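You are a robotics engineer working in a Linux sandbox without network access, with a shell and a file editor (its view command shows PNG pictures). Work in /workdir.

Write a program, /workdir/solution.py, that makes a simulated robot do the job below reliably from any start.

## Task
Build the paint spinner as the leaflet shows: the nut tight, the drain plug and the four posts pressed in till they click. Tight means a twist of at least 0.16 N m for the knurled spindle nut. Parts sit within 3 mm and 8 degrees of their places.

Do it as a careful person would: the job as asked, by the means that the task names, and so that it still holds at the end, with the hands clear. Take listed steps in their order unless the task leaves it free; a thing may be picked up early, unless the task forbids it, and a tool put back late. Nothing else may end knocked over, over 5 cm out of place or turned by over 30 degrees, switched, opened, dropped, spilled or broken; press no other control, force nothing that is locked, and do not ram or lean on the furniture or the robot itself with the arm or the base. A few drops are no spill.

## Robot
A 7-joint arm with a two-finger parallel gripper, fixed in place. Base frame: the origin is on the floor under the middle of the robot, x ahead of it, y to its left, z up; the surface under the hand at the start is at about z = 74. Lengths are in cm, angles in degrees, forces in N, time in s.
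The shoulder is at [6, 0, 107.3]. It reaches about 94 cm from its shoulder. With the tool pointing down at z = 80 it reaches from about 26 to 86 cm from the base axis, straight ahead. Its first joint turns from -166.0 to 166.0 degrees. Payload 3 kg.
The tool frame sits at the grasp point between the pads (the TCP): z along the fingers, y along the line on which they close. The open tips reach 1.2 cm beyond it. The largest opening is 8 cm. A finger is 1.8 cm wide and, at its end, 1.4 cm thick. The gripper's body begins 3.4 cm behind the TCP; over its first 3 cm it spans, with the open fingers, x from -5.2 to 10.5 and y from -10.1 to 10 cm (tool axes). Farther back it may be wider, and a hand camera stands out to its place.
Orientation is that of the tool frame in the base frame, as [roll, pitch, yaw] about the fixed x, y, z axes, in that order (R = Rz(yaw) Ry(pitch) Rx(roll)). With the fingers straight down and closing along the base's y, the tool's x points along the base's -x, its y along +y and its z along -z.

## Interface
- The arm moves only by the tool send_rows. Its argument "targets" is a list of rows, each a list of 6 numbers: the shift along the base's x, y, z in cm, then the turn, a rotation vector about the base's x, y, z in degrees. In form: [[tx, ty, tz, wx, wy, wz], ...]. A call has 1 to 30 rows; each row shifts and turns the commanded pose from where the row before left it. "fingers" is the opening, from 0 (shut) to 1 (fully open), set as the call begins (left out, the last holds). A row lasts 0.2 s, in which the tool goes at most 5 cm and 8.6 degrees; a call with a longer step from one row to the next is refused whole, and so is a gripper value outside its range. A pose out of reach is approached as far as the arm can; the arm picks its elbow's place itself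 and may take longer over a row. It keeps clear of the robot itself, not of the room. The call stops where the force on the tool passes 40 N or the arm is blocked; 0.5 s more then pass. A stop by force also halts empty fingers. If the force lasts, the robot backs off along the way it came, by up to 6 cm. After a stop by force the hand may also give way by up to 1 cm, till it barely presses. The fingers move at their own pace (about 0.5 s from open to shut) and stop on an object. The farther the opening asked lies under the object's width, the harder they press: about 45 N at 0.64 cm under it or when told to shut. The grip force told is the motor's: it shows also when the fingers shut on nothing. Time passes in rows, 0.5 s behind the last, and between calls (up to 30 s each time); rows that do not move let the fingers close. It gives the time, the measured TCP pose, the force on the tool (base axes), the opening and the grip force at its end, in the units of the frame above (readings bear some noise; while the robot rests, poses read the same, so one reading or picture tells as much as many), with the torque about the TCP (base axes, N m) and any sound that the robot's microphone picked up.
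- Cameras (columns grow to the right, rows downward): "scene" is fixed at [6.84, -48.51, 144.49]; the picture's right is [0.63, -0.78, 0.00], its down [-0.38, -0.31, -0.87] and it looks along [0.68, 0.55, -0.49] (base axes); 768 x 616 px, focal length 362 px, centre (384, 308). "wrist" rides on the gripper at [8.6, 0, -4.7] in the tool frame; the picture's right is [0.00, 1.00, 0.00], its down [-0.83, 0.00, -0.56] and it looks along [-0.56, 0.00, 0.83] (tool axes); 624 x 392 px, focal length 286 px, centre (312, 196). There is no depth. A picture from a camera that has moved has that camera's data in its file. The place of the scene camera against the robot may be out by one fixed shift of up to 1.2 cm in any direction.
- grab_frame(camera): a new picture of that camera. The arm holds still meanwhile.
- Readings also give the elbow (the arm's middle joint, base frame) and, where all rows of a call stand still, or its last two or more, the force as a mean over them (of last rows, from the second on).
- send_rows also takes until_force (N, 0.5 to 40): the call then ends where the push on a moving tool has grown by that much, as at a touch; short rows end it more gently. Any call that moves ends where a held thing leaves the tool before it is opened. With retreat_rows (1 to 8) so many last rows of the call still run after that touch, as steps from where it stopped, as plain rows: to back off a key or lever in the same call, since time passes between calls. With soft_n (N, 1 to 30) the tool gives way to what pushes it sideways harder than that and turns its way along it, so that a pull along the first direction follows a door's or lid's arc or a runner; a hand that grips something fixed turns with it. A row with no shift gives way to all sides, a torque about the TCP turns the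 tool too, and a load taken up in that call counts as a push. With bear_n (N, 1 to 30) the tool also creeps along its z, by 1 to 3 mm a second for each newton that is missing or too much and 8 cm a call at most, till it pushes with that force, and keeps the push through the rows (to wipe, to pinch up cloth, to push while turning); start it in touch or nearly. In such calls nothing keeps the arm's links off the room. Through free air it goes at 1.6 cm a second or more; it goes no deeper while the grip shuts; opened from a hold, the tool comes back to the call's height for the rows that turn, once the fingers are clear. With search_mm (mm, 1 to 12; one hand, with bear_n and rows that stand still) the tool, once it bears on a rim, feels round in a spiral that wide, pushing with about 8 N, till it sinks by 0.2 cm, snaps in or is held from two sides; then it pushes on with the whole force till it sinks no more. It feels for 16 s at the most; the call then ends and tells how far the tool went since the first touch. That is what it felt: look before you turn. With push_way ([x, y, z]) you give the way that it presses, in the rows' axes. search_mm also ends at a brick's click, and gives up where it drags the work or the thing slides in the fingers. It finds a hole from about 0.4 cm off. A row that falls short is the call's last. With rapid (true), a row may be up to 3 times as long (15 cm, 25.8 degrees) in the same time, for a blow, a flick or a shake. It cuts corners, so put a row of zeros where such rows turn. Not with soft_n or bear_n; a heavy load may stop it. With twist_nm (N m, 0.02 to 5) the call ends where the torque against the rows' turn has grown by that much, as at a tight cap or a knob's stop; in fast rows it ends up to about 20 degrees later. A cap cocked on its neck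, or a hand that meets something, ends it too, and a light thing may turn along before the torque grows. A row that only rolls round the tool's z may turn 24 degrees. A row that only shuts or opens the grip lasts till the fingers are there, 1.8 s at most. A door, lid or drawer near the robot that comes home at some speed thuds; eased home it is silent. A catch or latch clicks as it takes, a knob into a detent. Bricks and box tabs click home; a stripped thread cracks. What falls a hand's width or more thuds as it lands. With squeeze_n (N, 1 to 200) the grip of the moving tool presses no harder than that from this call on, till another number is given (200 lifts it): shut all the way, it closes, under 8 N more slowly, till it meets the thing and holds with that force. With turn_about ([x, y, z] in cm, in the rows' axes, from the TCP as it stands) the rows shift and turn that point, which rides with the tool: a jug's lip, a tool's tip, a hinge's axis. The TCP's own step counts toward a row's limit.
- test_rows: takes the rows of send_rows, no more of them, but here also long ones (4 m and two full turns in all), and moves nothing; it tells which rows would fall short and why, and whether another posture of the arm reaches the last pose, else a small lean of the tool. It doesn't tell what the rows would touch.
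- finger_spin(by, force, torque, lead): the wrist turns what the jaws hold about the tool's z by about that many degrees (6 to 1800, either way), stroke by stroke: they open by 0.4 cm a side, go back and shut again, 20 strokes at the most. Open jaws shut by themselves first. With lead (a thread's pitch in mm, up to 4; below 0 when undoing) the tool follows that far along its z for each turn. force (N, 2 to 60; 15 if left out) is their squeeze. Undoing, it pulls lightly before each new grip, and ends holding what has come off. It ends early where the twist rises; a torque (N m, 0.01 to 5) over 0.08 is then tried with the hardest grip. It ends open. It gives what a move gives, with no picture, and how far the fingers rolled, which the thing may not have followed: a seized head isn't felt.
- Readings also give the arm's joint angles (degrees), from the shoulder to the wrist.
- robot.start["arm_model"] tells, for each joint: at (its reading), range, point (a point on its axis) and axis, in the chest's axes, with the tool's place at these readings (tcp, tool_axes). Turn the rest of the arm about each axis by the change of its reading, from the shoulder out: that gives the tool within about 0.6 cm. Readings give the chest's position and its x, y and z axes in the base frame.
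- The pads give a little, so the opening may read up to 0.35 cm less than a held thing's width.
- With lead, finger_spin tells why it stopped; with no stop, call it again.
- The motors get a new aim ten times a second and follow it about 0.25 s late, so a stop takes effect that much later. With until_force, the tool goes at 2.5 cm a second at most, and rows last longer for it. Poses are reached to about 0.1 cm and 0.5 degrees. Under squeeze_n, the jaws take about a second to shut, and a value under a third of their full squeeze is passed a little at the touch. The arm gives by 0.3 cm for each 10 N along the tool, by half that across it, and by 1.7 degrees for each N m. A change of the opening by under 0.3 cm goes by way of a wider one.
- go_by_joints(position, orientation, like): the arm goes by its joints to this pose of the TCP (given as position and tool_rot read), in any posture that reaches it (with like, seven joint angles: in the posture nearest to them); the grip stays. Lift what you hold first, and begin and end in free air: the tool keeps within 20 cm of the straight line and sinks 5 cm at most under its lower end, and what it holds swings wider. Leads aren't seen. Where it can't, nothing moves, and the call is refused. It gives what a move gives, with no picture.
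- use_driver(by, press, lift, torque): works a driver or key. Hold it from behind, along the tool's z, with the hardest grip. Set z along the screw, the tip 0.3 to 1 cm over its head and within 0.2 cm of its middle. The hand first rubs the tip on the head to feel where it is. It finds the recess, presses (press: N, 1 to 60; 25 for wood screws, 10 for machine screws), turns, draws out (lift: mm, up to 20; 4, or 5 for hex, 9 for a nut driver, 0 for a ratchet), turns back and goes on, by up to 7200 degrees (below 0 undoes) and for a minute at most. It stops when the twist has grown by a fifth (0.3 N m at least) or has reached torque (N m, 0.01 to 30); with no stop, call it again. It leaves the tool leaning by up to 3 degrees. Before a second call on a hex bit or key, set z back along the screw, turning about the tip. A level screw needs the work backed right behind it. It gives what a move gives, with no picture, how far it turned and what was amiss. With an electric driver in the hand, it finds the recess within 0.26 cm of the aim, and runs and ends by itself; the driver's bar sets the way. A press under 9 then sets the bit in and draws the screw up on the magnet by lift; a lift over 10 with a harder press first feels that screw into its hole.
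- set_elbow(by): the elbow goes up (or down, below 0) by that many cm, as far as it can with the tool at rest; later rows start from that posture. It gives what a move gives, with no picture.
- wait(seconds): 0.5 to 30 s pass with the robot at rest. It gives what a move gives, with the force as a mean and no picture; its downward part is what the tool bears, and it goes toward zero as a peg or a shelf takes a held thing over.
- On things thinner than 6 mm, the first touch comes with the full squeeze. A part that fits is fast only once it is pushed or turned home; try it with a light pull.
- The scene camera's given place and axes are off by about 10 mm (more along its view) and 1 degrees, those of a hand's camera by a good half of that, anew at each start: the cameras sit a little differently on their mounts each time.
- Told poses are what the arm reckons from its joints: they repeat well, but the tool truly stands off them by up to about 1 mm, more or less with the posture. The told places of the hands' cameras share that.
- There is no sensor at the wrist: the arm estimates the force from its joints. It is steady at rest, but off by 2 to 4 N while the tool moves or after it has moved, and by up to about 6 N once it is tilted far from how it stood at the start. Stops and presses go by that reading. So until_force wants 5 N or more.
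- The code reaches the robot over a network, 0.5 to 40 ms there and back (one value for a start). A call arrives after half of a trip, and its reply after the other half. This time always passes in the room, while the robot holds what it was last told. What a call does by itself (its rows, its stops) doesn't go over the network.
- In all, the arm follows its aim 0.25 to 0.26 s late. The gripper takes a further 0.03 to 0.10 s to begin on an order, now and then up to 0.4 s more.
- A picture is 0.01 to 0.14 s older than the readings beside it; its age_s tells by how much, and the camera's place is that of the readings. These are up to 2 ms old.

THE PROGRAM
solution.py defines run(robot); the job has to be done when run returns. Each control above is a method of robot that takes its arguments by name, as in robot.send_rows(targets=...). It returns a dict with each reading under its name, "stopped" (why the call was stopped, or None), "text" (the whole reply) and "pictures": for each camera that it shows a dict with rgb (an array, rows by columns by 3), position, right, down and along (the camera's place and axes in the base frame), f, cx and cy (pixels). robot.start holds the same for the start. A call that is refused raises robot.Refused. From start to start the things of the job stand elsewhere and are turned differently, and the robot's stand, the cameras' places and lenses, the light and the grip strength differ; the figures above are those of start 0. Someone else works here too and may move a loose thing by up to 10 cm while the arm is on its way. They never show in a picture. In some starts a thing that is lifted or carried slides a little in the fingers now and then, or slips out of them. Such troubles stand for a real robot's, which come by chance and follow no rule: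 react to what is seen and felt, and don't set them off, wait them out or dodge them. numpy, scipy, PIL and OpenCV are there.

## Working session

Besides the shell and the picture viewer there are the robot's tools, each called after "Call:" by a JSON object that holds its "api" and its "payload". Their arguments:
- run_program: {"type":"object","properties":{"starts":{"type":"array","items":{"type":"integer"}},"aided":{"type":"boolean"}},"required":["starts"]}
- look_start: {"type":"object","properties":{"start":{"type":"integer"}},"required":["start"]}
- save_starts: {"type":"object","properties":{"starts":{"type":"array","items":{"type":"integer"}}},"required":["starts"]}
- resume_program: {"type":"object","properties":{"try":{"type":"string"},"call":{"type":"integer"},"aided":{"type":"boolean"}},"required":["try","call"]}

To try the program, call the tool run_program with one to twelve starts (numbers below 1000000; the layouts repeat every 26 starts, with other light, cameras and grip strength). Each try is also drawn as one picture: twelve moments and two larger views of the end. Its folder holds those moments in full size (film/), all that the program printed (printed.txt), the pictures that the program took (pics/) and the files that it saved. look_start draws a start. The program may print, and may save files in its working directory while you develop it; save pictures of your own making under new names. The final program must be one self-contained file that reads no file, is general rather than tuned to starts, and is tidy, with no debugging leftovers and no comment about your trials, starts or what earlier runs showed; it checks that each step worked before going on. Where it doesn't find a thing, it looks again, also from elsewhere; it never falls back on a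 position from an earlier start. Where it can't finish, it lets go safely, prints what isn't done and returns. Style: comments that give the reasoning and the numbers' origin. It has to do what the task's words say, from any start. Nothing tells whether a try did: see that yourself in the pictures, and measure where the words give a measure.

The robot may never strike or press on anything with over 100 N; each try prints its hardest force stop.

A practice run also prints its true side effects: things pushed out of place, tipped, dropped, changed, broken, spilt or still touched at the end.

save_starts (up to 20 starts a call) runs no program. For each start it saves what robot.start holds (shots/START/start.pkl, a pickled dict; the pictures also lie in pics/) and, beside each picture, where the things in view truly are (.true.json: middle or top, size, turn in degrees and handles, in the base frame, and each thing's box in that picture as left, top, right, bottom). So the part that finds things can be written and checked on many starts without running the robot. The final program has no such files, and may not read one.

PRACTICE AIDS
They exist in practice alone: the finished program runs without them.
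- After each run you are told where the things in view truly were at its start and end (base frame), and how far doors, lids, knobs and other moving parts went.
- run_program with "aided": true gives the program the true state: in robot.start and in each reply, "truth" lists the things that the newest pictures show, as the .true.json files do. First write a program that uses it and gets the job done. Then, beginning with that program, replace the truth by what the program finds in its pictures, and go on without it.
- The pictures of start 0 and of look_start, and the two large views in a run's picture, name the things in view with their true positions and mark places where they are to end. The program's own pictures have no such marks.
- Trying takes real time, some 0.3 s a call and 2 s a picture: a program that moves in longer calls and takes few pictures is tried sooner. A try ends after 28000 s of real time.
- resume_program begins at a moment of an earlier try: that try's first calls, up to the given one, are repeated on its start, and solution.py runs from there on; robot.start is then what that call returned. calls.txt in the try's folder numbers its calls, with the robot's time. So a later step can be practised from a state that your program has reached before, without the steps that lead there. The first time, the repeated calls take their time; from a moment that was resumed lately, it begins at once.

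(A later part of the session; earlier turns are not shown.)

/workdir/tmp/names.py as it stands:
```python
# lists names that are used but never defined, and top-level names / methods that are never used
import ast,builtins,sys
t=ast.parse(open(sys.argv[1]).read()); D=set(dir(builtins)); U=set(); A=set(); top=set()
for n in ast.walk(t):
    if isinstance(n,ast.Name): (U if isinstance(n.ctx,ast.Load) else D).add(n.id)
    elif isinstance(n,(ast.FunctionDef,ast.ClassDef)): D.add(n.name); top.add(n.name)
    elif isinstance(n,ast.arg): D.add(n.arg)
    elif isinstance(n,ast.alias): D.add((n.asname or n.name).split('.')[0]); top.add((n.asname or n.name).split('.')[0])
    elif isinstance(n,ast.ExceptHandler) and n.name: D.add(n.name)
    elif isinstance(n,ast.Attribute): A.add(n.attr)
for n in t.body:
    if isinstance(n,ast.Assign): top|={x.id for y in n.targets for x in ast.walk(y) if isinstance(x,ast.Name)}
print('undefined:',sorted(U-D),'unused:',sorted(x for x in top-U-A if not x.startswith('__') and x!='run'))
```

```bash
cd /workdir && wc -l src/*.py && cat tmp/mk.sh tmp/sb.sh tmp/drops.py && ls runs | tail -12 && sh tmp/sb.sh 047 40
```

```text
   126 src/a_head.py
   169 src/b_shape.py
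    87 src/c_parts.py
   268 src/d_fit.py
   160 src/e_find.py
   197 src/f_motion.py
   214 src/g_plan.py
   262 src/h_bench.py
   634 src/i_job.py
  2117 total
cd /workdir; cat src/*.py > tmp/clean.py; python tmp/names.py tmp/clean.py; cat src/*.py tmp/debug.py > solution.py; python -c "import solution"; rm -rf __pycache__; date
cd /workdir; for d in runs/$1*; do echo "== ${d#runs/} $(tail -1 $d/out.txt)"; grep -E '!!!|passed its limit|REFUSED|Traceback' $d/out.txt | grep -v 'is built' | sed 's/ \+/ /g' | cut -c1-110 | head -${2:-8}; done

# ======== forced drops (dev only)
_travel=Bench.travel; _D=dict(rng=None,done=set())
def _travel2(self,goal):
    if _D['rng'] is None: _D['rng']=np.random.default_rng(int(self.arm.robot.start['pictures']['wrist']['rgb'].sum()))
    rng=_D['rng']
    if self.held and sys._getframe(1).f_code.co_name=='put_in' and id(self.held) not in _D['done']:
        _D['done'].add(id(self.held))
        if rng.random()<0.45:
            way=self.free_way(goal,1.8)
            if 'post' in self.held.kind: way=[p for p in itertools.takewhile(lambda p:length((p.p-self.foot.pose.p)*LEVEL)>13.5,way)] or way[:1]
            way=way[:rng.integers(len(way))+1]
            self.arm.follow(way[:-3] or way[:1],2.4)
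            self.arm.follow(way[-3:],2.4,fingers=float(min(1,(self.held_width+1.5)/8))); self.arm.open(0)
            _log('!!! DROP',self.held.kind,'from foot %.0f height %.0f'%(length((self.arm.pose.p-self.foot.pose.p)*LEVEL),self.arm.pose.p[2]-74)); self.check_hold()
    return _travel(self,goal)
Bench.travel=_travel2
044_start115
044_start116
044_start117
044_start120
045_start113
046_start53
047_start121
047_start122
047_start127
047_start128
047_start136
047_start138
== 047_start121  953 END clock 1626.2 cpu 120 pictures 196
 188 ~ send_rows [68.37, 8.7, 88.82] F [0.2, -1.8, 0.1] w 0.73 stopped in row 30: the force on the tool passed
 347 !!! DROP bearing from foot 30 height 8
 347 !!! Setback: the bearing slipped out of the fingers.
 491 !!! Setback: the yellow arm slipped out of the fingers.
 655 !!! DROP red post from foot 14 height 13
 655 !!! Setback: the red post slipped out of the fingers.
 728 !!! DROP red post from foot 22 height 9
 728 !!! Setback: the red post slipped out of the fingers.
 825 !!! DROP yellow post from foot 15 height 13
 825 !!! Setback: the yellow post slipped out of the fingers.
 898 !!! DROP yellow post from foot 35 height 9
 898 !!! Setback: the yellow post slipped out of the fingers.
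== 047_start122 1207 END clock 1947.0 cpu 129 pictures 236
 147 !!! DROP bowl from foot 30 height 10
 147 !!! Setback: the bowl slipped out of the fingers.
 256 !!! DROP plug from foot 13 height 12
 256 !!! Setback: the plug slipped out of the fingers.
 381 !!! DROP bearing from foot 28 height 8
 381 !!! Setback: the bearing slipped out of the fingers.
 448 !!! DROP shield from foot 32 height 8
 448 !!! Setback: the shield slipped out of the fingers.
 514 !!! DROP hub from foot 8 height 12
 514 !!! Setback: the hub slipped out of the fingers.
 582 !!! DROP red arm from foot 20 height 8
 582 !!! Setback: the red arm slipped out of the fingers.
 680 !!! Setback: the red arm does not go down.
 790 !!! Setback: the red arm does not go down.
 833 !!! Setback: the fingers missed the red arm.
 950 !!! DROP nut from foot 11 height 16
 950 !!! Setback: the nut slipped out of the fingers.
1156 !!! DROP yellow post from foot 20 height 8
1156 !!! Setback: the yellow post slipped out of the fingers.
== 047_start127 1106 END clock 1771.9 cpu 272 pictures 256
 334 !!! DROP sleeve from foot 20 height 7
 334 !!! Setback: the sleeve slipped out of the fingers.
 397 !!! Setback: the fingers missed the bearing.
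 437 !!! DROP bearing from foot 12 height 11
 437 !!! Setback: the bearing slipped out of the fingers.
 503 !!! DROP shield from foot 31 height 8
 503 !!! Setback: the shield slipped out of the fingers.
 597 !!! DROP red arm from foot 11 height 14
 597 !!! Setback: the red arm slipped out of the fingers.
 750 !!! DROP yellow arm from foot 16 height 16
 750 !!! Setback: the yellow arm slipped out of the fingers.
 809 !!! Setback: the yellow arm slipped out of the fingers.
 931 !!! Setback: the washer slipped out of the fingers.
 956 !!! Setback: the washer is no longer where it was.
 980 !!! Setback: the washer is no longer where it was.
1006 !!! Setback: the washer is no longer where it was.
1030 !!! Setback: the washer is no longer where it was.
1055 !!! Setback: the washer is no longer where it was.
1079 !!! Setback: the washer is no longer where it was.
1104 !!! Setback: the washer is no longer where it was.
1106 !!! Not done: washer not in place, nut not in place, red post not in place, red post not in place, yellow
== 047_start128 1111 END clock 1687.0 cpu 391 pictures 357
 197 !!! DROP bearing from foot 20 height 8
 197 !!! Setback: the bearing slipped out of the fingers.
 287 !!! DROP hub from foot 26 height 8
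 287 !!! Setback: the hub slipped out of the fingers.
 346 !!! DROP red arm from foot 3 height 18
 346 !!! Setback: the red arm slipped out of the fingers.
 359 !!! SITS NOT red arm true [71.2, 26.8, 79.2] err [-2.34 6.21 8.22] tilt 0/17 yaw -26 | foot [68.92 32.96]
 473 !!! DROP nut from foot 5 height 18
 473 !!! Setback: the nut slipped out of the fingers.
 528 !!! Setback: the yellow arm has moved.
 612 !!! Setback: the yellow arm is not to be seen.
 696 !!! Setback: the yellow arm is not to be seen.
 777 !!! Setback: the yellow arm is not to be seen.
 860 !!! Setback: the yellow arm is not to be seen.
 943 !!! Setback: the yellow arm is not to be seen.
1026 !!! Setback: the yellow arm is not to be seen.
1109 !!! Setback: the yellow arm is not to be seen.
1111 !!! Not done: red arm not in place, yellow arm not in place, washer not in place, nut not in place, red p
== 047_start136  793 END clock 1338.7 cpu 81 pictures 158
 111 !!! DROP bowl from foot 13 height 11
 111 !!! Setback: the bowl slipped out of the fingers.
 294 !!! DROP bearing from foot 8 height 11
 294 !!! Setback: the bearing slipped out of the fingers.
 418 !!! DROP red arm from foot 21 height 8
 418 !!! Setback: the red arm slipped out of the fingers.
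 541 !!! DROP nut from foot 0 height 19
 541 !!! Setback: the nut slipped out of the fingers.
 555 !!! SITS NOT nut true [67.8, 17.9, 86.6] err [1.2 5.05 2.52] tilt 0/8 | foot [69.01 22.94]
 653 !!! DROP red post from foot 16 height 11
 653 !!! Setback: the red post slipped out of the fingers.
== 047_start138  907 END clock 1260.0 cpu 94 pictures 270
 165 !!! DROP plug from foot 12 height 14
 165 !!! Setback: the plug slipped out of the fingers.
 296 !!! Setback: the shield has swung round in the fingers.
 297 !!! Setback: the shield slipped out of the fingers.
 378 !!! Setback: the shield is not to be seen.
 461 !!! Setback: the shield is not to be seen.
 560 !!! Setback: the shield is not to be seen.
 660 !!! Setback: the shield is not to be seen.
 759 !!! Setback: the shield is not to be seen.
 854 !!! Setback: the red arm slipped out of the fingers.
 907 !!! Not done: shield not in place, hub not in place, red arm not in place, yellow arm not in place, washe
```

```bash
cd /workdir && cat src/h_bench.py
```

```text
# ---------------------------------------------------------------- the table and what is on it

# Large and bright things are looked for first, since each one found explains pixels away.
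PARTS = ("bowl", "red arm", "yellow arm", "shield", "hub", "plug", "sleeve", "nut",
         "red post", "red post", "yellow post", "yellow post", "bearing", "washer")
AREA = lattice(np.arange(-15, 115, 0.4), np.arange(-105, 105, 0.4), [TABLE])[:, :, 0]
# The sides from which a thing is looked at, as (yaw from its bearing, lean).
TWO_SIDES = ((-45, -10), (45, -10))
THREE_SIDES = ((-60, -10), (0, -10), (60, -10))
ALL_SIDES = ((-90, 10), (-45, -20), (0, 0), (45, 15), (90, -20), (140, -20))
LENS_SPREAD = 0.8  # about how far the camera may be off on its mount, in cm and in degrees
# The heights of the faces that a fallen part may come to lie on.
LEDGES = {"foot": 1.88, "bowl": BOWL_FLOOR, **{kind: SHAPES[kind].height for kind in ("rack", "red arm", "yellow arm")}}
HEADROOM = 5.5  # over the table, on every way: no loose part is as tall, wherever it has been put


class Bench:
    """What is known to be on the table, and the hand's ways above it."""

    def __init__(self, robot):
        self.arm = Arm(robot)
        self.fixtures, self.built, self.loose = [], [], []
        self.shunned = []  # spots that look free, but have proved awkward
        self.missing, self.vain_searches = [Thing(kind) for kind in PARTS], 0
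        self.foot = self.table = self.back = self.held = self.grip = self.held_width = None

    def others(self, *things):
        return without(self.fixtures + self.built + self.loose, self.held, *things)

    def fitted(self, kind):
        return [thing for thing in self.built if thing.kind == kind]

    def obstacles(self, *left_out):
        return Obstacles(self.others(*left_out), self.arm.lens)

    def lose(self, part):
        if part in self.loose:
            self.loose.remove(part)
            self.missing.append(part)

    def ground(self, points):
        """The points, each set down on the first ledge below it, or else on the table."""
        lowered = np.where(Z > 0, TABLE, points)
        for thing in self.others():
            if thing.kind in LEDGES and thing.pose.tilt < 3:
                level = np.where(Z > 0, thing.pose.p[2] + LEDGES[thing.kind], points)
                over = (thing.shape.gap(thing.pose.into(level - Z * 0.1)) < 0) & (level[..., 2] < points[..., 2])
                lowered = np.where(over[..., None], np.maximum(level, lowered), lowered)
        return lowered

    def place(self, part, pose):
        part.pose = pose
        if part in self.missing:
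            self.missing.remove(part)
            self.loose.append(part)

    # ------------------------------------------------------------ moving

    def check_hold(self):
        """Keeps track of the held part, and notices if it has slipped out or swung round."""
        arm, part = self.arm, self.held
        if not part:
            return
        part.pose = arm.pose @ self.grip.inverse()
        if arm.opening < min(self.held_width, part.shape.height) / 4:
            self.held = None
            self.lose(part)
            raise Setback(f"the {part.kind} slipped out of the fingers")
        if arm.opening < self.held_width - 0.6:
            self.hold_by_faces(part)
            raise Setback(f"the {part.kind} has swung round in the fingers")

    def hold_by_faces(self, part):
        """Notes that a part has reared up between the pads, which were to hold it by its sides."""
        tool, axis = self.arm.pose, part.pose.axis
        across = tool.R[:, 1] * np.copysign(1, tool.R[:, 1] @ axis)
        part.put(part.centre + across * (across @ (tool.p - part.centre)), swing(axis, across) @ part.pose.R)
        self.held, self.grip, self.held_width = part, part.pose.inverse() @ tool, self.arm.opening

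    def check_move(self, arrived):
        self.check_hold()
        if not arrived:
            raise Setback(f"the hand did not get through ({self.arm.stopped or 'it fell short'})")

    def is_free(self, tool, obstacles):
        if self.held:
            load = Thing(self.held.kind, tool @ self.grip.inverse())
            if load.lowest < TABLE + HEADROOM or obstacles.gap(load.shape, load.pose) < 1.4:
                return False
        return tool.p[2] - TIP > TABLE + HEADROOM and obstacles.room(tool, FULL_OPENING, 0) > 1

    def free_way(self, goal, step):
        """The poses from above the hand to above the goal, each raised till it is free.

        A load is kept as low as that allows, so that it wouldn't fall far.
        """
        obstacles, way, heights = self.obstacles(), [self.arm.aim, *sweep(self.arm.aim, goal, step)], []
        for pose in way:
            levels = np.arange(max(TABLE + HEADROOM, 0 if self.held else pose.p[2]), TABLE + 60)
            heights.append(next((z for z in levels if self.is_free(pose.at_height(z), obstacles)), None))
        if None in heights:
            raise Setback("there is no free way for the hand")
        return [pose.at_height(z) for pose, z in zip(way, ndimage.maximum_filter1d(heights, 3))]

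    def travel(self, goal):
        """Goes to a pose in free air. Empty fingers open on the way, out of the camera's sight."""
        arm, step = self.arm, 1.8 if self.held else 3.5
        start, *way = self.free_way(goal, step)
        if start.p[2] > arm.aim.p[2]:
            self.check_move(arm.follow([start], step / 1.5))
        for k in range(0, len(way), 10):
            self.check_move(arm.follow(way[k:k + 10], 1.3 * step, **({} if self.held else {"fingers": 1.0})))
            arm.square_up(12)
        if length(goal.p - arm.aim.p) > 0.01:
            self.check_move(arm.follow([goal], step / 1.5))
        arm.settle(goal, 0.17)

    # ------------------------------------------------------------ looking

    def look(self):
        """Takes a picture, and notices any loose part that ought to show in it but doesn't."""
        view = self.arm.look()
        for part in without(self.loose, self.held):
            share, visible = colour_support(part, [view], self.fixtures + self.built + self.loose)
            if visible > 0.7 and share < 0.2 and length(part.centre - view.camera.p) < 40:
                self.lose(part)
        return view

    def views_of(self, point, distance, sides):
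        """Pictures of the point from the given sides, or from as near to each as the hand can go."""
        obstacles, views = self.obstacles(), []
        for yaw, lean in sides if to_polar(self.arm.aim)[5] < 0 else sides[::-1]:
            options = (viewpoint(point, bearing_of(point) + yaw * share, lean + extra, distance + farther)
                       for share in (1, 0.6, 0.3) for farther in (0, 4, 8) for extra in (0, 10, -10, 20, 30))
            pose = next((pose for pose in options if strain(pose) < 1.5 and self.is_free(pose, obstacles)), None)
            if pose:
                self.travel(pose)
                views.append(self.look())
        if not views:
            raise Setback("the camera can't be brought to the place")
        return views

    def views_along(self, bearings, distance, height, lean):
        """Pictures with the camera on an arc round the robot, taken from the nearer end on."""
        views = []
        for bearing in sorted(bearings, reverse=bool(bearing_of(self.arm.aim.p) > np.mean(bearings))):
            R = hand_turn(bearing, lean)
            self.travel(Pose(around(bearing, distance, TABLE + height) - R @ MOUNT.p, R))
            views.append(self.look())
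        return views

    def views_of_table(self, again):
        """Two arcs of overlapping pictures over the table; a little elsewhere each time again."""
        bearings = heading((AREA[self.table & (abs(range_of(AREA) - 75) < 1)] - SHOULDER).T)
        low, high = np.percentile(bearings, (5, 95))
        stops = np.linspace(low, high, int((high - low) / 20) + 2 + again)
        return (self.views_along(stops, 64 - 3 * again, 26, -12)
                + self.views_along((stops[1:] + stops[:-1]) / 2, 45 - 3 * again, 26, -12))

    def measure_foot(self, foot, lens_spread=0):
        """Looks at the foot from all sides, and fits it first by its colour, then by its edges."""
        views, level = self.views_of(foot.pose.p + Z * 9, 22, ALL_SIDES), (3, 3, 0, 0, 0, 0)
        fit([foot], views, level, (100, 30, 10), lens_spread=lens_spread, pair=View.match_patch)
        fit([foot], views, level, (6, 4, 2, 2), self.others(), lens_spread)
        return views

    def find_foot(self, again):
        """Finds the foot from afar. Measuring it tells how the camera sits on its mount, too."""
        lens = self.arm.lens
        lens.set(np.zeros(6))
        wide = self.views_along(np.linspace(-60, 90, 6 + again), 27 + 3 * again, 33, 0)
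        lens.balance(wide)
        coarse = AREA[::3, ::3]
        for spot in Scan(wide, []).spots("foot", coarse, range_of(coarse) < 95)[:1 + again]:
            foot = Thing("foot", Pose(spot))
            close = self.measure_foot(foot, LENS_SPREAD)
            for view in wide + close:
                view.mask_fingers()
            if support(foot, close, []) > FOUND:
                return foot, wide + close
            lens.set(np.zeros(6))
        raise Setback("the foot is not to be seen")

    def survey(self, again):
        """Maps the table: the foot, the leaflet, the wooden stand and the parts."""
        self.built = []
        self.foot, views = self.find_foot(again)
        self.built, self.table = [self.foot], Scan(views, []).table(AREA)
        views += self.views_of_table(again)
        fit([self.foot], views, STANDING, (5, 3, 2), lens_spread=LENS_SPREAD)
        scan = Scan(views, [self.foot])
        self.table = scan.table(AREA)
        leaflet = scan.leaflet(AREA, self.table)
        _, along, before = np.moveaxis(leaflet.pose.into(AREA), -1, 0)
        self.table &= ((before > 0.5) | (abs(along) > 22)) & (range_of(AREA) < 105)
        rack = Scan(views, [self.foot, leaflet]).find("rack", AREA, self.table)[1]
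        if not rack:
            raise Setback("the wooden stand is not to be seen")
        self.back = leaflet.pose.yaw + wrap(rack.pose.yaw - leaflet.pose.yaw, 180)
        self.fixtures = [leaflet, rack] + [Thing(kind, upright(rack.pose.p, self.back) @ at) for kind, at in STAND]
        self.search(views, self.table)
        # Many things at many depths tell the lens's place better than the foot alone.
        standing = [self.foot, rack] + [part for part in self.loose if part.pose.tilt < 0.01]
        fit(standing, views, STANDING, (3, 2), self.others(), lens_spread=LENS_SPREAD)
        for part in without(self.loose, *standing):
            fit([part], views, ANYHOW, (3, 2), self.others())

    def search(self, views, allowed):
        """Looks for the missing parts storey by storey: on the table, in the bowl, on the spinner's arms."""
        storeys = [self.ground(AREA + Z * ceiling) for ceiling in (2, 6, 20)]
        fresh = np.diff([storey[..., 2] for storey in storeys], axis=0, prepend=0) > 0
        for part in list(self.missing):
            scan = Scan(views, self.others())
            finds = [scan.find(part.kind, storey, new) for storey, new in zip(storeys, fresh & allowed) if new.any()]
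            if part.shape.colour == GREY and self.fitted("bowl"):
                finds += [scan.trace(part.kind, storey[new]) for storey, new in zip(storeys[1:], fresh[1:]) if new.any()]
            found = max(finds, key=first, default=(0, None))[1]
            if found:
                self.place(part, found.pose)

    def seek(self, part):
        """Looks for a missing part: round where it last was, then over the whole table, twice."""
        if part.pose.p.any():
            last = np.r_[part.centre[:2], TABLE]
            self.search(self.views_of(last, 30, THREE_SIDES), self.table & (length(AREA - last) < 22))
        for again in (1, 2):
            if part in self.missing:
                self.search(self.views_of_table(again), self.table)
        self.vain_searches = self.vain_searches + 1 if part in self.missing else 0
        if part in self.missing:
            raise Setback(f"the {part.kind} is not to be seen")

    def inspect(self, part):
        """Measures a loose part from close by."""
        views = self.views_of(part.centre, 16 + part.shape.ball, THREE_SIDES)
        scan = Scan(views, self.others(part))
        self.lose(part)
        score, seen = max(scan.judge(copy.copy(part), part.pose.tilt > 0.01),
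                          scan.identify(part.kind, self.ground(part.centre + Z * 0.3)), key=first)
        if score < FOUND:
            raise Setback(f"the {part.kind} is no longer where it was")
        self.place(part, seen.pose)

    def find_again(self, part):
        self.lose(part)
        self.seek(part)
        self.inspect(part)

    def clearance(self, part, points):
        """How far the points are from all else but the part, seen from above."""
        taken = np.vstack([self.obstacles(part).points, *self.shunned])
        return cKDTree(taken[:, :2]).query(points[..., :2])[0]

    def free_spot(self, part):
        """A place on the table, in easy reach and near the part, with room for it and the fingers."""
        inland = ndimage.distance_transform_edt(self.table)[::3, ::3] * length(AREA[1, 0] - AREA[0, 0])
        spots, inland = AREA[::3, ::3][inland > 0], inland[inland > 0]
        room = np.min([self.clearance(part, spots), inland - 5, length(spots - self.foot.pose.p) - 18], 0) - part.shape.ball
        remote = np.maximum(abs(range_of(spots) - 60) - 8, 0)
        return spots[np.argmax(np.minimum(room, 6) - 0.2 * remote - 0.02 * length(spots - part.centre))]
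```

```bash
cd /workdir && sed -n 1,330p src/i_job.py
```

```text
# ---------------------------------------------------------------- handling parts

RAKE_STROKE = 14  # more than the 10 cm by which someone may have moved a part


class Hands(Bench):
    """Picks parts up and puts them down."""

    def confirm(self, part):
        """A last look from just above the part: someone may have moved it or its neighbours."""
        known, view, seen, screens = len(self.loose), self.look(), copy.copy(part), self.others(part)
        if colour_support(part, [view], screens)[1] > 0.6:
            fit([seen], [view], STANDING, (5, 3, 2), screens)
            if length(seen.centre - part.centre) > 0.3 or support(seen, [view], screens) < GLIMPSED:
                self.lose(part)
        if len(self.loose) < known:
            raise Setback(f"the {self.missing[-1].kind} has moved")

    def come_down(self, tool, opening):
        """Lowers the open fingers to the pose; the last stretch slowly, as the table may be near."""
        arm = self.arm
        arm.open(opening)
        self.check_move(arm.approach(tool.shifted(Z * 0.6), 0.5))
        arm.feel(tool, 0.12)
        self.check_move(arm.near(tool, 0.4, 2.5))

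    def pick(self, part, how):
        arm = self.arm
        self.travel(how.tool.shifted(Z * 7))
        self.confirm(part)
        self.come_down(how.tool, how.opening)
        if is_flat_washer(part):
            # It is thinner than the arm is exact: feel for what it lies on, and stay just off that.
            untouched = arm.feel(how.tool.shifted(-Z * 0.7), 0.04, 5)
            arm.settle(how.tool.at_height(arm.pose.p[2] + 0.05 + 0.5 * untouched), (0.1, 0.1, 0.035))
        else:
            arm.settle(how.tool)
        arm.shut()
        if abs(how.grip.R[2, 1]) > 0.25 and abs(arm.opening / part.shape.height - 1) < 0.25:
            self.hold_by_faces(part)
        elif max(how.width - 0.5, 0.1) < arm.opening < how.width + 0.4:
            self.held, self.grip, self.held_width = part, how.grip, arm.opening
        else:
            arm.open(how.opening)
            self.lose(part)
            raise Setback(f"the fingers missed the {part.kind}")
        self.check_move(arm.feel(arm.aim.shifted(Z * 2), 0.3, 15))

    def release(self):
        self.arm.open(self.held_width + PLAY)
        self.held = None

    def descend(self):
        """Brings the held part to just over a free spot. Returns the tool's pose that would set it down."""
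        arm, part = self.arm, self.held
        for again in range(4):
            spot = self.free_spot(part)
            target = best_target(self.grip, self.held_width, resting(part.kind, spot, self.grip), self.obstacles())[1]
            if target:
                tool = target @ self.grip
                self.travel(tool.shifted(Z * 6))
                if arm.approach(tool.shifted(Z), 0.4) or arm.near(tool, 1.5, 2.5):
                    return tool
                if again:
                    # Touching early here too, the part must hang lower than it did. A loose grip lets it yield.
                    arm.follow([arm.aim, tool], 0.15, fingers=0.0, squeeze_n=5, until_force=12)
                    return arm.aim
            self.shunned.append(spot)
        raise Setback(f"there is no place to set the {part.kind} down")

    def set_down(self):
        """Puts the held part on the table."""
        arm, part, tool = self.arm, self.held, self.descend()
        if not arm.feel(tool.shifted(-Z * 0.05), 0.08):
            arm.follow([arm.aim.shifted(Z * 0.12)])  # or the fingertips might scrape as they open
        self.check_hold()
        if part.is_on_edge and "arm" in part.kind:
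            self.lay_flat()
        elif part.is_on_edge:
            # Rubbed along the table in a loose grip, its rim comes to stand flat.
            rub = [arm.aim.shifted(-Z * 0.6 - part.pose.axis * LEVEL * way) for way in (0, 1.5)]
            arm.follow([arm.aim, *rub, rub[1].shifted(Z * 0.15)], 0.15, fingers=0.0, squeeze_n=5)
        self.release()
        arm.follow([arm.aim.shifted(-3 * arm.aim.axis)], 1)  # out from under whatever leans on a finger
        self.inspect(part)

    def lay_flat(self):
        """Lowers an arm that stands on its far end, and lets it swivel between the pads meanwhile."""
        arm, part = self.arm, self.held
        side = X * np.sign(self.grip.p[0])
        pads, end = self.grip.into(side * ARM_HOLE + Z * HOLDS[part.kind].point), part.pose.out(-side * ARM_END)
        fall, rise = turn_of(swing(part.pose.axis, Z)), turn_of(swing(arm.aim.axis, -Z))
        way = [Pose(end + turn(fall * share) @ (arm.aim.out(pads) - end) + Z * 0.5 * share,
                    turn(rise * share) @ arm.aim.R) @ Pose(-pads) for share in np.linspace(0, 1, 28)]
        arm.follow(way, fingers=0.0, squeeze_n=5)
        part.put(end + turn(fall) @ (part.centre - end), turn(fall) @ part.pose.R)

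    def put_aside(self, part):
        """Gives, for a grip, the targets on a free spot of the table."""
        return functools.partial(resting, part.kind, self.free_spot(part))

    def strokes(self, part):
        """Yields a cost, a tool pose and a way for each stroke that would slide the part somewhere.

        The shut fingers push it from behind, or draw it along under their tips, pressed 0.25 cm (8 N).
        """
        skin = part.pose.out(part.shape.skin)
        ways = np.vstack([ring(3.5, 12), ring(6, 36), ring(13, 36)]) @ turn(-Z * part.pose.yaw)
        low, top = np.percentile(skin[:, 2], (0, 100))
        clearances = np.minimum(self.clearance(part, skin + 0.8 * ways[:, None]), 2.5).mean(1)
        for way, clearance in zip(ways, clearances):
            swept, frame = skin + np.linspace(0, way, 14)[:, None], upright(part.centre * LEVEL, heading(way))
            if any(other.shape.gap(other.pose.into(swept)).min() < -0.3 for other in self.others(part)):
                continue
            back, front = np.percentile(frame.into(skin)[:, 0], (0, 100))
            touches = [(abs(y) + 0.1 * (z - low), (back - 2.2, y, z))
                       for y in (0, 0.9, -0.9) for z in (low + 0.3, top - 0.5) if top - low > 0.7]
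            touches += [(0.5, (x, 0, top - 0.25)) for x in (0, 0.6 * front) if part.is_level]
            for (cost, tip), yaw, lean in itertools.product(touches, range(0, 360, 90), range(-45, 16, 15)):
                tool = frame @ Pose(tip, hand_turn(yaw, lean)) @ Pose([-0.9 * np.sign(lean), 0, -TIP])
                yield cost + abs(lean) / 60 + length(way) / 10 - 3 * clearance, tool, way

    def nudge(self, part):
        """Slides the part off what it leans on, or out of a corner. Tells whether there was room to."""
        obstacles, targets_for, best = self.obstacles(part), self.put_aside(part), (np.inf, None, None)

        @functools.cache
        def is_dead_end(*way):
            return not plan(Thing(part.kind, part.pose.shifted(0.8 * np.array(way))), targets_for, obstacles).tool

        for cost, tool, way in sorted(self.strokes(part), key=first):
            effort = 0
            for shift in np.linspace(0, way, 9):
                if cost + effort < best[0]:
                    effort = max(effort, obstacles.cost(tool.shifted(shift), 0, 0))
            if cost + effort < best[0]:
                effort += 5 * is_dead_end(*way)
            best = min(best, (cost + effort, tool, way), key=first)
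        _, tool, way = best
        if tool:
            self.shunned.append(part.centre + way)  # so that a second stroke would take another way
            self.travel(tool.shifted(Z * 6))
            self.come_down(tool, 0)
            self.arm.follow([tool, tool.shifted(way)], 0.3, until_force=20)
            self.find_again(part)
        return bool(tool)

    def rake_strokes(self, part):
        """Yields a cost and a pose for each way in which an arm can slant down to the table behind the part."""
        for aside, slant in itertools.product((0, 15, -15, 30, -30), (35, 25, 18)):
            frame = upright(np.where(Z > 0, TABLE, part.centre), bearing_of(part.centre) + aside)
            room = self.clearance(part, frame.out(-np.outer(range(3, RAKE_STROKE), X))).min(initial=4)
            x, _, z = frame.into(part.pose.out(part.shape.skin)).T
            end = Pose(X * (max(x + z / np.tan(np.radians(slant))) + 0.7), turn(Y * slant))
            for pose in alike("red arm", frame @ end @ Pose(-X * ARM_END)):
                yield 8 - room - slant / 10 + abs(aside) / 20, pose

    def rake(self, part):
        """Draws a part from beyond reach with the end of a loose arm. Tells whether there was a way to."""
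        strokes = list(self.rake_strokes(part))
        # The hand has to lean so far that the pads cover only a third as much of the arm as usual.
        plans = [(plan(bar, lambda _: strokes, self.obstacles(bar), cover=1 / 3), bar)
                 for bar in without(self.loose, part) if "arm" in bar.kind]
        how, bar = min(plans, key=lambda option: option[0].cost, default=(NO_PLAN, None))
        if how.tool:
            target = best_target(how.grip, how.width, strokes, self.obstacles(bar))[1]
            tool, way = target @ how.grip, RAKE_STROKE * unit((target.p - part.centre) * LEVEL)
            self.pick(bar, how)
            self.travel(tool.shifted(Z * 6))
            self.check_move(self.arm.approach(tool, 0.3))
            self.arm.feel(tool.shifted(way), 0.3, 12)
            part.pose = part.pose.shifted(way)
            self.set_down()
            self.find_again(part)
        return bool(how.tool)

    def hindrance(self, part, neighbours):
        """The neighbour that is most in the way, if the part could be taken but for its neighbours."""
        how = plan(part, self.put_aside(part), self.obstacles(part, *neighbours))

        def room(other):
            obstacle = Obstacles([other], self.arm.lens)
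            return -np.inf if obstacle.covers(part) else obstacle.room(how.tool, how.opening, how.width)

        return how.tool and min(neighbours, key=room, default=None)

    def shift(self, part, waiting=()):
        """Moves a part to where it is easy to take, or else whatever loose part is in its way."""
        # A leaning washer is apt to twist out of the fingers.
        if part.kind == "washer" and not part.is_level and self.nudge(part):
            return
        how = plan(part, self.put_aside(part), self.obstacles(part))
        if how.tool:
            self.pick(part, how)
            self.set_down()
            return
        gaps = {other: Obstacles([other], self.arm.lens).gap(part.shape, part.pose)
                for other in without(self.loose, part, *waiting) if len(waiting) < 2}
        neighbours = [other for other in sorted(gaps, key=gaps.get) if gaps[other] < 8]
        neighbour = self.hindrance(part, neighbours)
        if not neighbour:
            if self.nudge(part) or range_of(part.centre) > EASY_RANGE and self.rake(part):
                return
            if not neighbours or gaps[neighbours[0]] > 4:
                raise Setback(f"the fingers can't get at the {part.kind}")
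        self.shift(neighbour or neighbours[0], (*waiting, part))

    def fetch(self, part, targets):
        """Takes the part in a grip that will bring it to one of the targets, and returns that one."""
        def targets_for(grip):
            # Only a part held squarely, by a hand that leans under 70 degrees, is placed exactly enough.
            return [(0, pose) for pose in targets if abs(grip.R[2, 1]) < 0.05 and pose.R[2] @ grip.axis < -0.35]

        for _ in range(4):
            how = plan(part, targets_for, self.obstacles(part))
            if how.tool:
                target = best_target(how.grip, how.width, targets_for(how.grip), self.obstacles(part))[1]
                self.pick(part, how)
                return target
            self.shunned.append(part.centre)
            self.shift(part)
        raise Setback(f"no grip brings the {part.kind} to its place")

    def see_in_hand(self):
        """Corrects the grip by how far the held part has slid or swung between the pads."""
        view, part, tool = self.look(), self.held, self.arm.pose
        self.check_hold()
        seen, unmoved = copy.copy(part), copy.copy(part)
        if part.kind == "bowl":
            # Held by its rim, it always swings by a few degrees, which moves its middle by half a cm.
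            fit([seen], [view], (0.3, 0.05, 0.3, 2, 5, 4), (20, 12, 8, 5, 3, 2), pivot=tool)
            moved = edge_support(seen, [view], []) > FOUND
        else:
            slide(seen, [view], square(1.3, 0.05) @ tool.R[:, [0, 2, 1]].T, self.built)
            fit([seen], [view], (0.3, 0.1, 0.3, 1, 10, 1), (6, 4, 3, 2), self.built, pivot=tool)
            fit([unmoved], [view], (0.1, 0.1, 0.1, 1, 3, 1), (4, 3, 2), self.built, pivot=tool)
            # One picture tells the place to 0.3 cm, so only a clear slide counts.
            moved = (length((seen.centre - part.centre) * LEVEL) > 0.4 and
                     support(seen, [view], self.built) > max(FOUND, support(unmoved, [view], self.built) + 0.2))
        if moved:
            self.grip = part.pose.shifted((seen.pose.p - part.pose.p) * LEVEL).inverse() @ tool


# ---------------------------------------------------------------- building

class Seat(collections.namedtuple("Seat", "height ledge")):
    """A part's underside over the table: at its place, and on the last ledge that it can catch on."""

    @property
    def leeway(self):
        """How high a seated part may look: halfway to the ledge, as pictures tell heights to 0.35 cm."""
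        return np.clip((self.ledge - self.height) / 2, 0.45, 1)


SPINDLE_TOP, SHOULDER_TOP, HUB_TOP, COLLAR_TOP = SHAPES["foot"].height, 13.4, 13.13, 6.0
SEATS = {
    "bowl": Seat(2.0, COLLAR_TOP),
    "sleeve": Seat(6.2, SHOULDER_TOP),
    "bearing": Seat(7.7, SHOULDER_TOP),
    "shield": Seat(8.7, SHOULDER_TOP),
    "hub": Seat(10.0, SHOULDER_TOP),
    "red arm": Seat(11.6, HUB_TOP),
    "yellow arm": Seat(12.4, HUB_TOP),
    "washer": Seat(13.2, SPINDLE_TOP - 0.6),  # held so lightly that it tips that far on the top
    "nut": Seat(14.3, SPINDLE_TOP),  # where the thread begins
}
NUT_HOME = 13.5   # the tight nut's underside, on the washer
PITCH = 1.25      # mm, an M8 thread's
TIGHT = 0.16      # N m, as the task says
ORDER = ("bowl", "plug", "sleeve", "bearing", "shield", "hub", "red arm", "yellow arm", "washer", "nut",
         "red post", "red post", "yellow post", "yellow post")
# Where to try when a part catches: a sunflower's spiral, as dense as the nut's play of 0.1 cm needs.
ASIDES = [toward(137.5 * k) * 0.09 * np.sqrt(k + 1) for k in range(1, 28)]
REMOVABLE = ("red arm", "yellow arm", "washer")
ATTEMPTS = 8


class Builder(Hands):
    """Takes the leaflet's steps, and sees that each has worked."""

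    def __init__(self, robot):
        super().__init__(robot)
        self.home = self.drain = self.fallen = None
        self.bowl_is_turned = self.nut_is_tight = False

    def seat(self, kind):
        """Where the next part of this kind belongs. As in the leaflet, the yellow arm points back."""
        if kind == "plug":
            return Pose(self.drain.pose.p + Z * (BOWL_FLOOR - PEGS[kind]))
        if kind in PEGS:
            arm = self.fitted(kind.replace("post", "arm"))[0]
            holes = [arm.pose.out([x, 0, arm.shape.height - PEGS[kind]]) for x in (-ARM_HOLE, ARM_HOLE)]
            # The hole that is farther back comes first, so that the hand needn't reach over a post.
            holes.sort(key=lambda hole: -hole @ toward(self.back + 45))
            return Pose(holes[len(self.fitted(kind))])
        yaw = self.back
        if kind == "red arm":
            yaw += 90 + wrap(self.fitted("hub")[0].pose.yaw - self.back, 90)
        elif kind == "yellow arm":
            yaw = self.fitted("red arm")[0].pose.yaw + 90
        return upright(self.foot.pose.p + Z * SEATS[kind].height, yaw)

    def lower(self, tool, slack):
        """Lowers the held part to the tool pose, or to within the slack of it, feeling for the way on."""
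        arm, goal = self.arm, tool
        for aside in ASIDES:
            arrived = arm.feel(goal, 0.2)
            self.check_hold()
            height = arm.pose.p[2] - goal.p[2]
            if arrived or height < slack:
                return
            goal = tool.shifted(aside * (2 if self.held.kind == "bowl" else 1))
            lifted = goal.shifted(Z * (height + 0.3))
            if arm.feel(lifted, 0.2):
                arm.settle(lifted, 0.1)
        raise Setback(f"the {self.held.kind} does not go down")

    def click_in(self):
        """Presses the held pin home. It clicks at about 9 N; much more would only bend the arms."""
        for force in (14, 20):
            self.arm.press(force, 4)
            if self.arm.clicked:
                return
        raise Setback(f"the {self.held.kind} does not click")

    def put_in(self, part):
        """Fetches the part, brings it down on its seat and lets it go."""
        arm, kind, seat = self.arm, part.kind, self.seat(part.kind)
        mouth = seat.p[2] + PEGS[kind] if kind in PEGS else TABLE + SPINDLE_TOP
        # The spindle's end stops the palm, so a ring can only be started on it and slides the rest.
```

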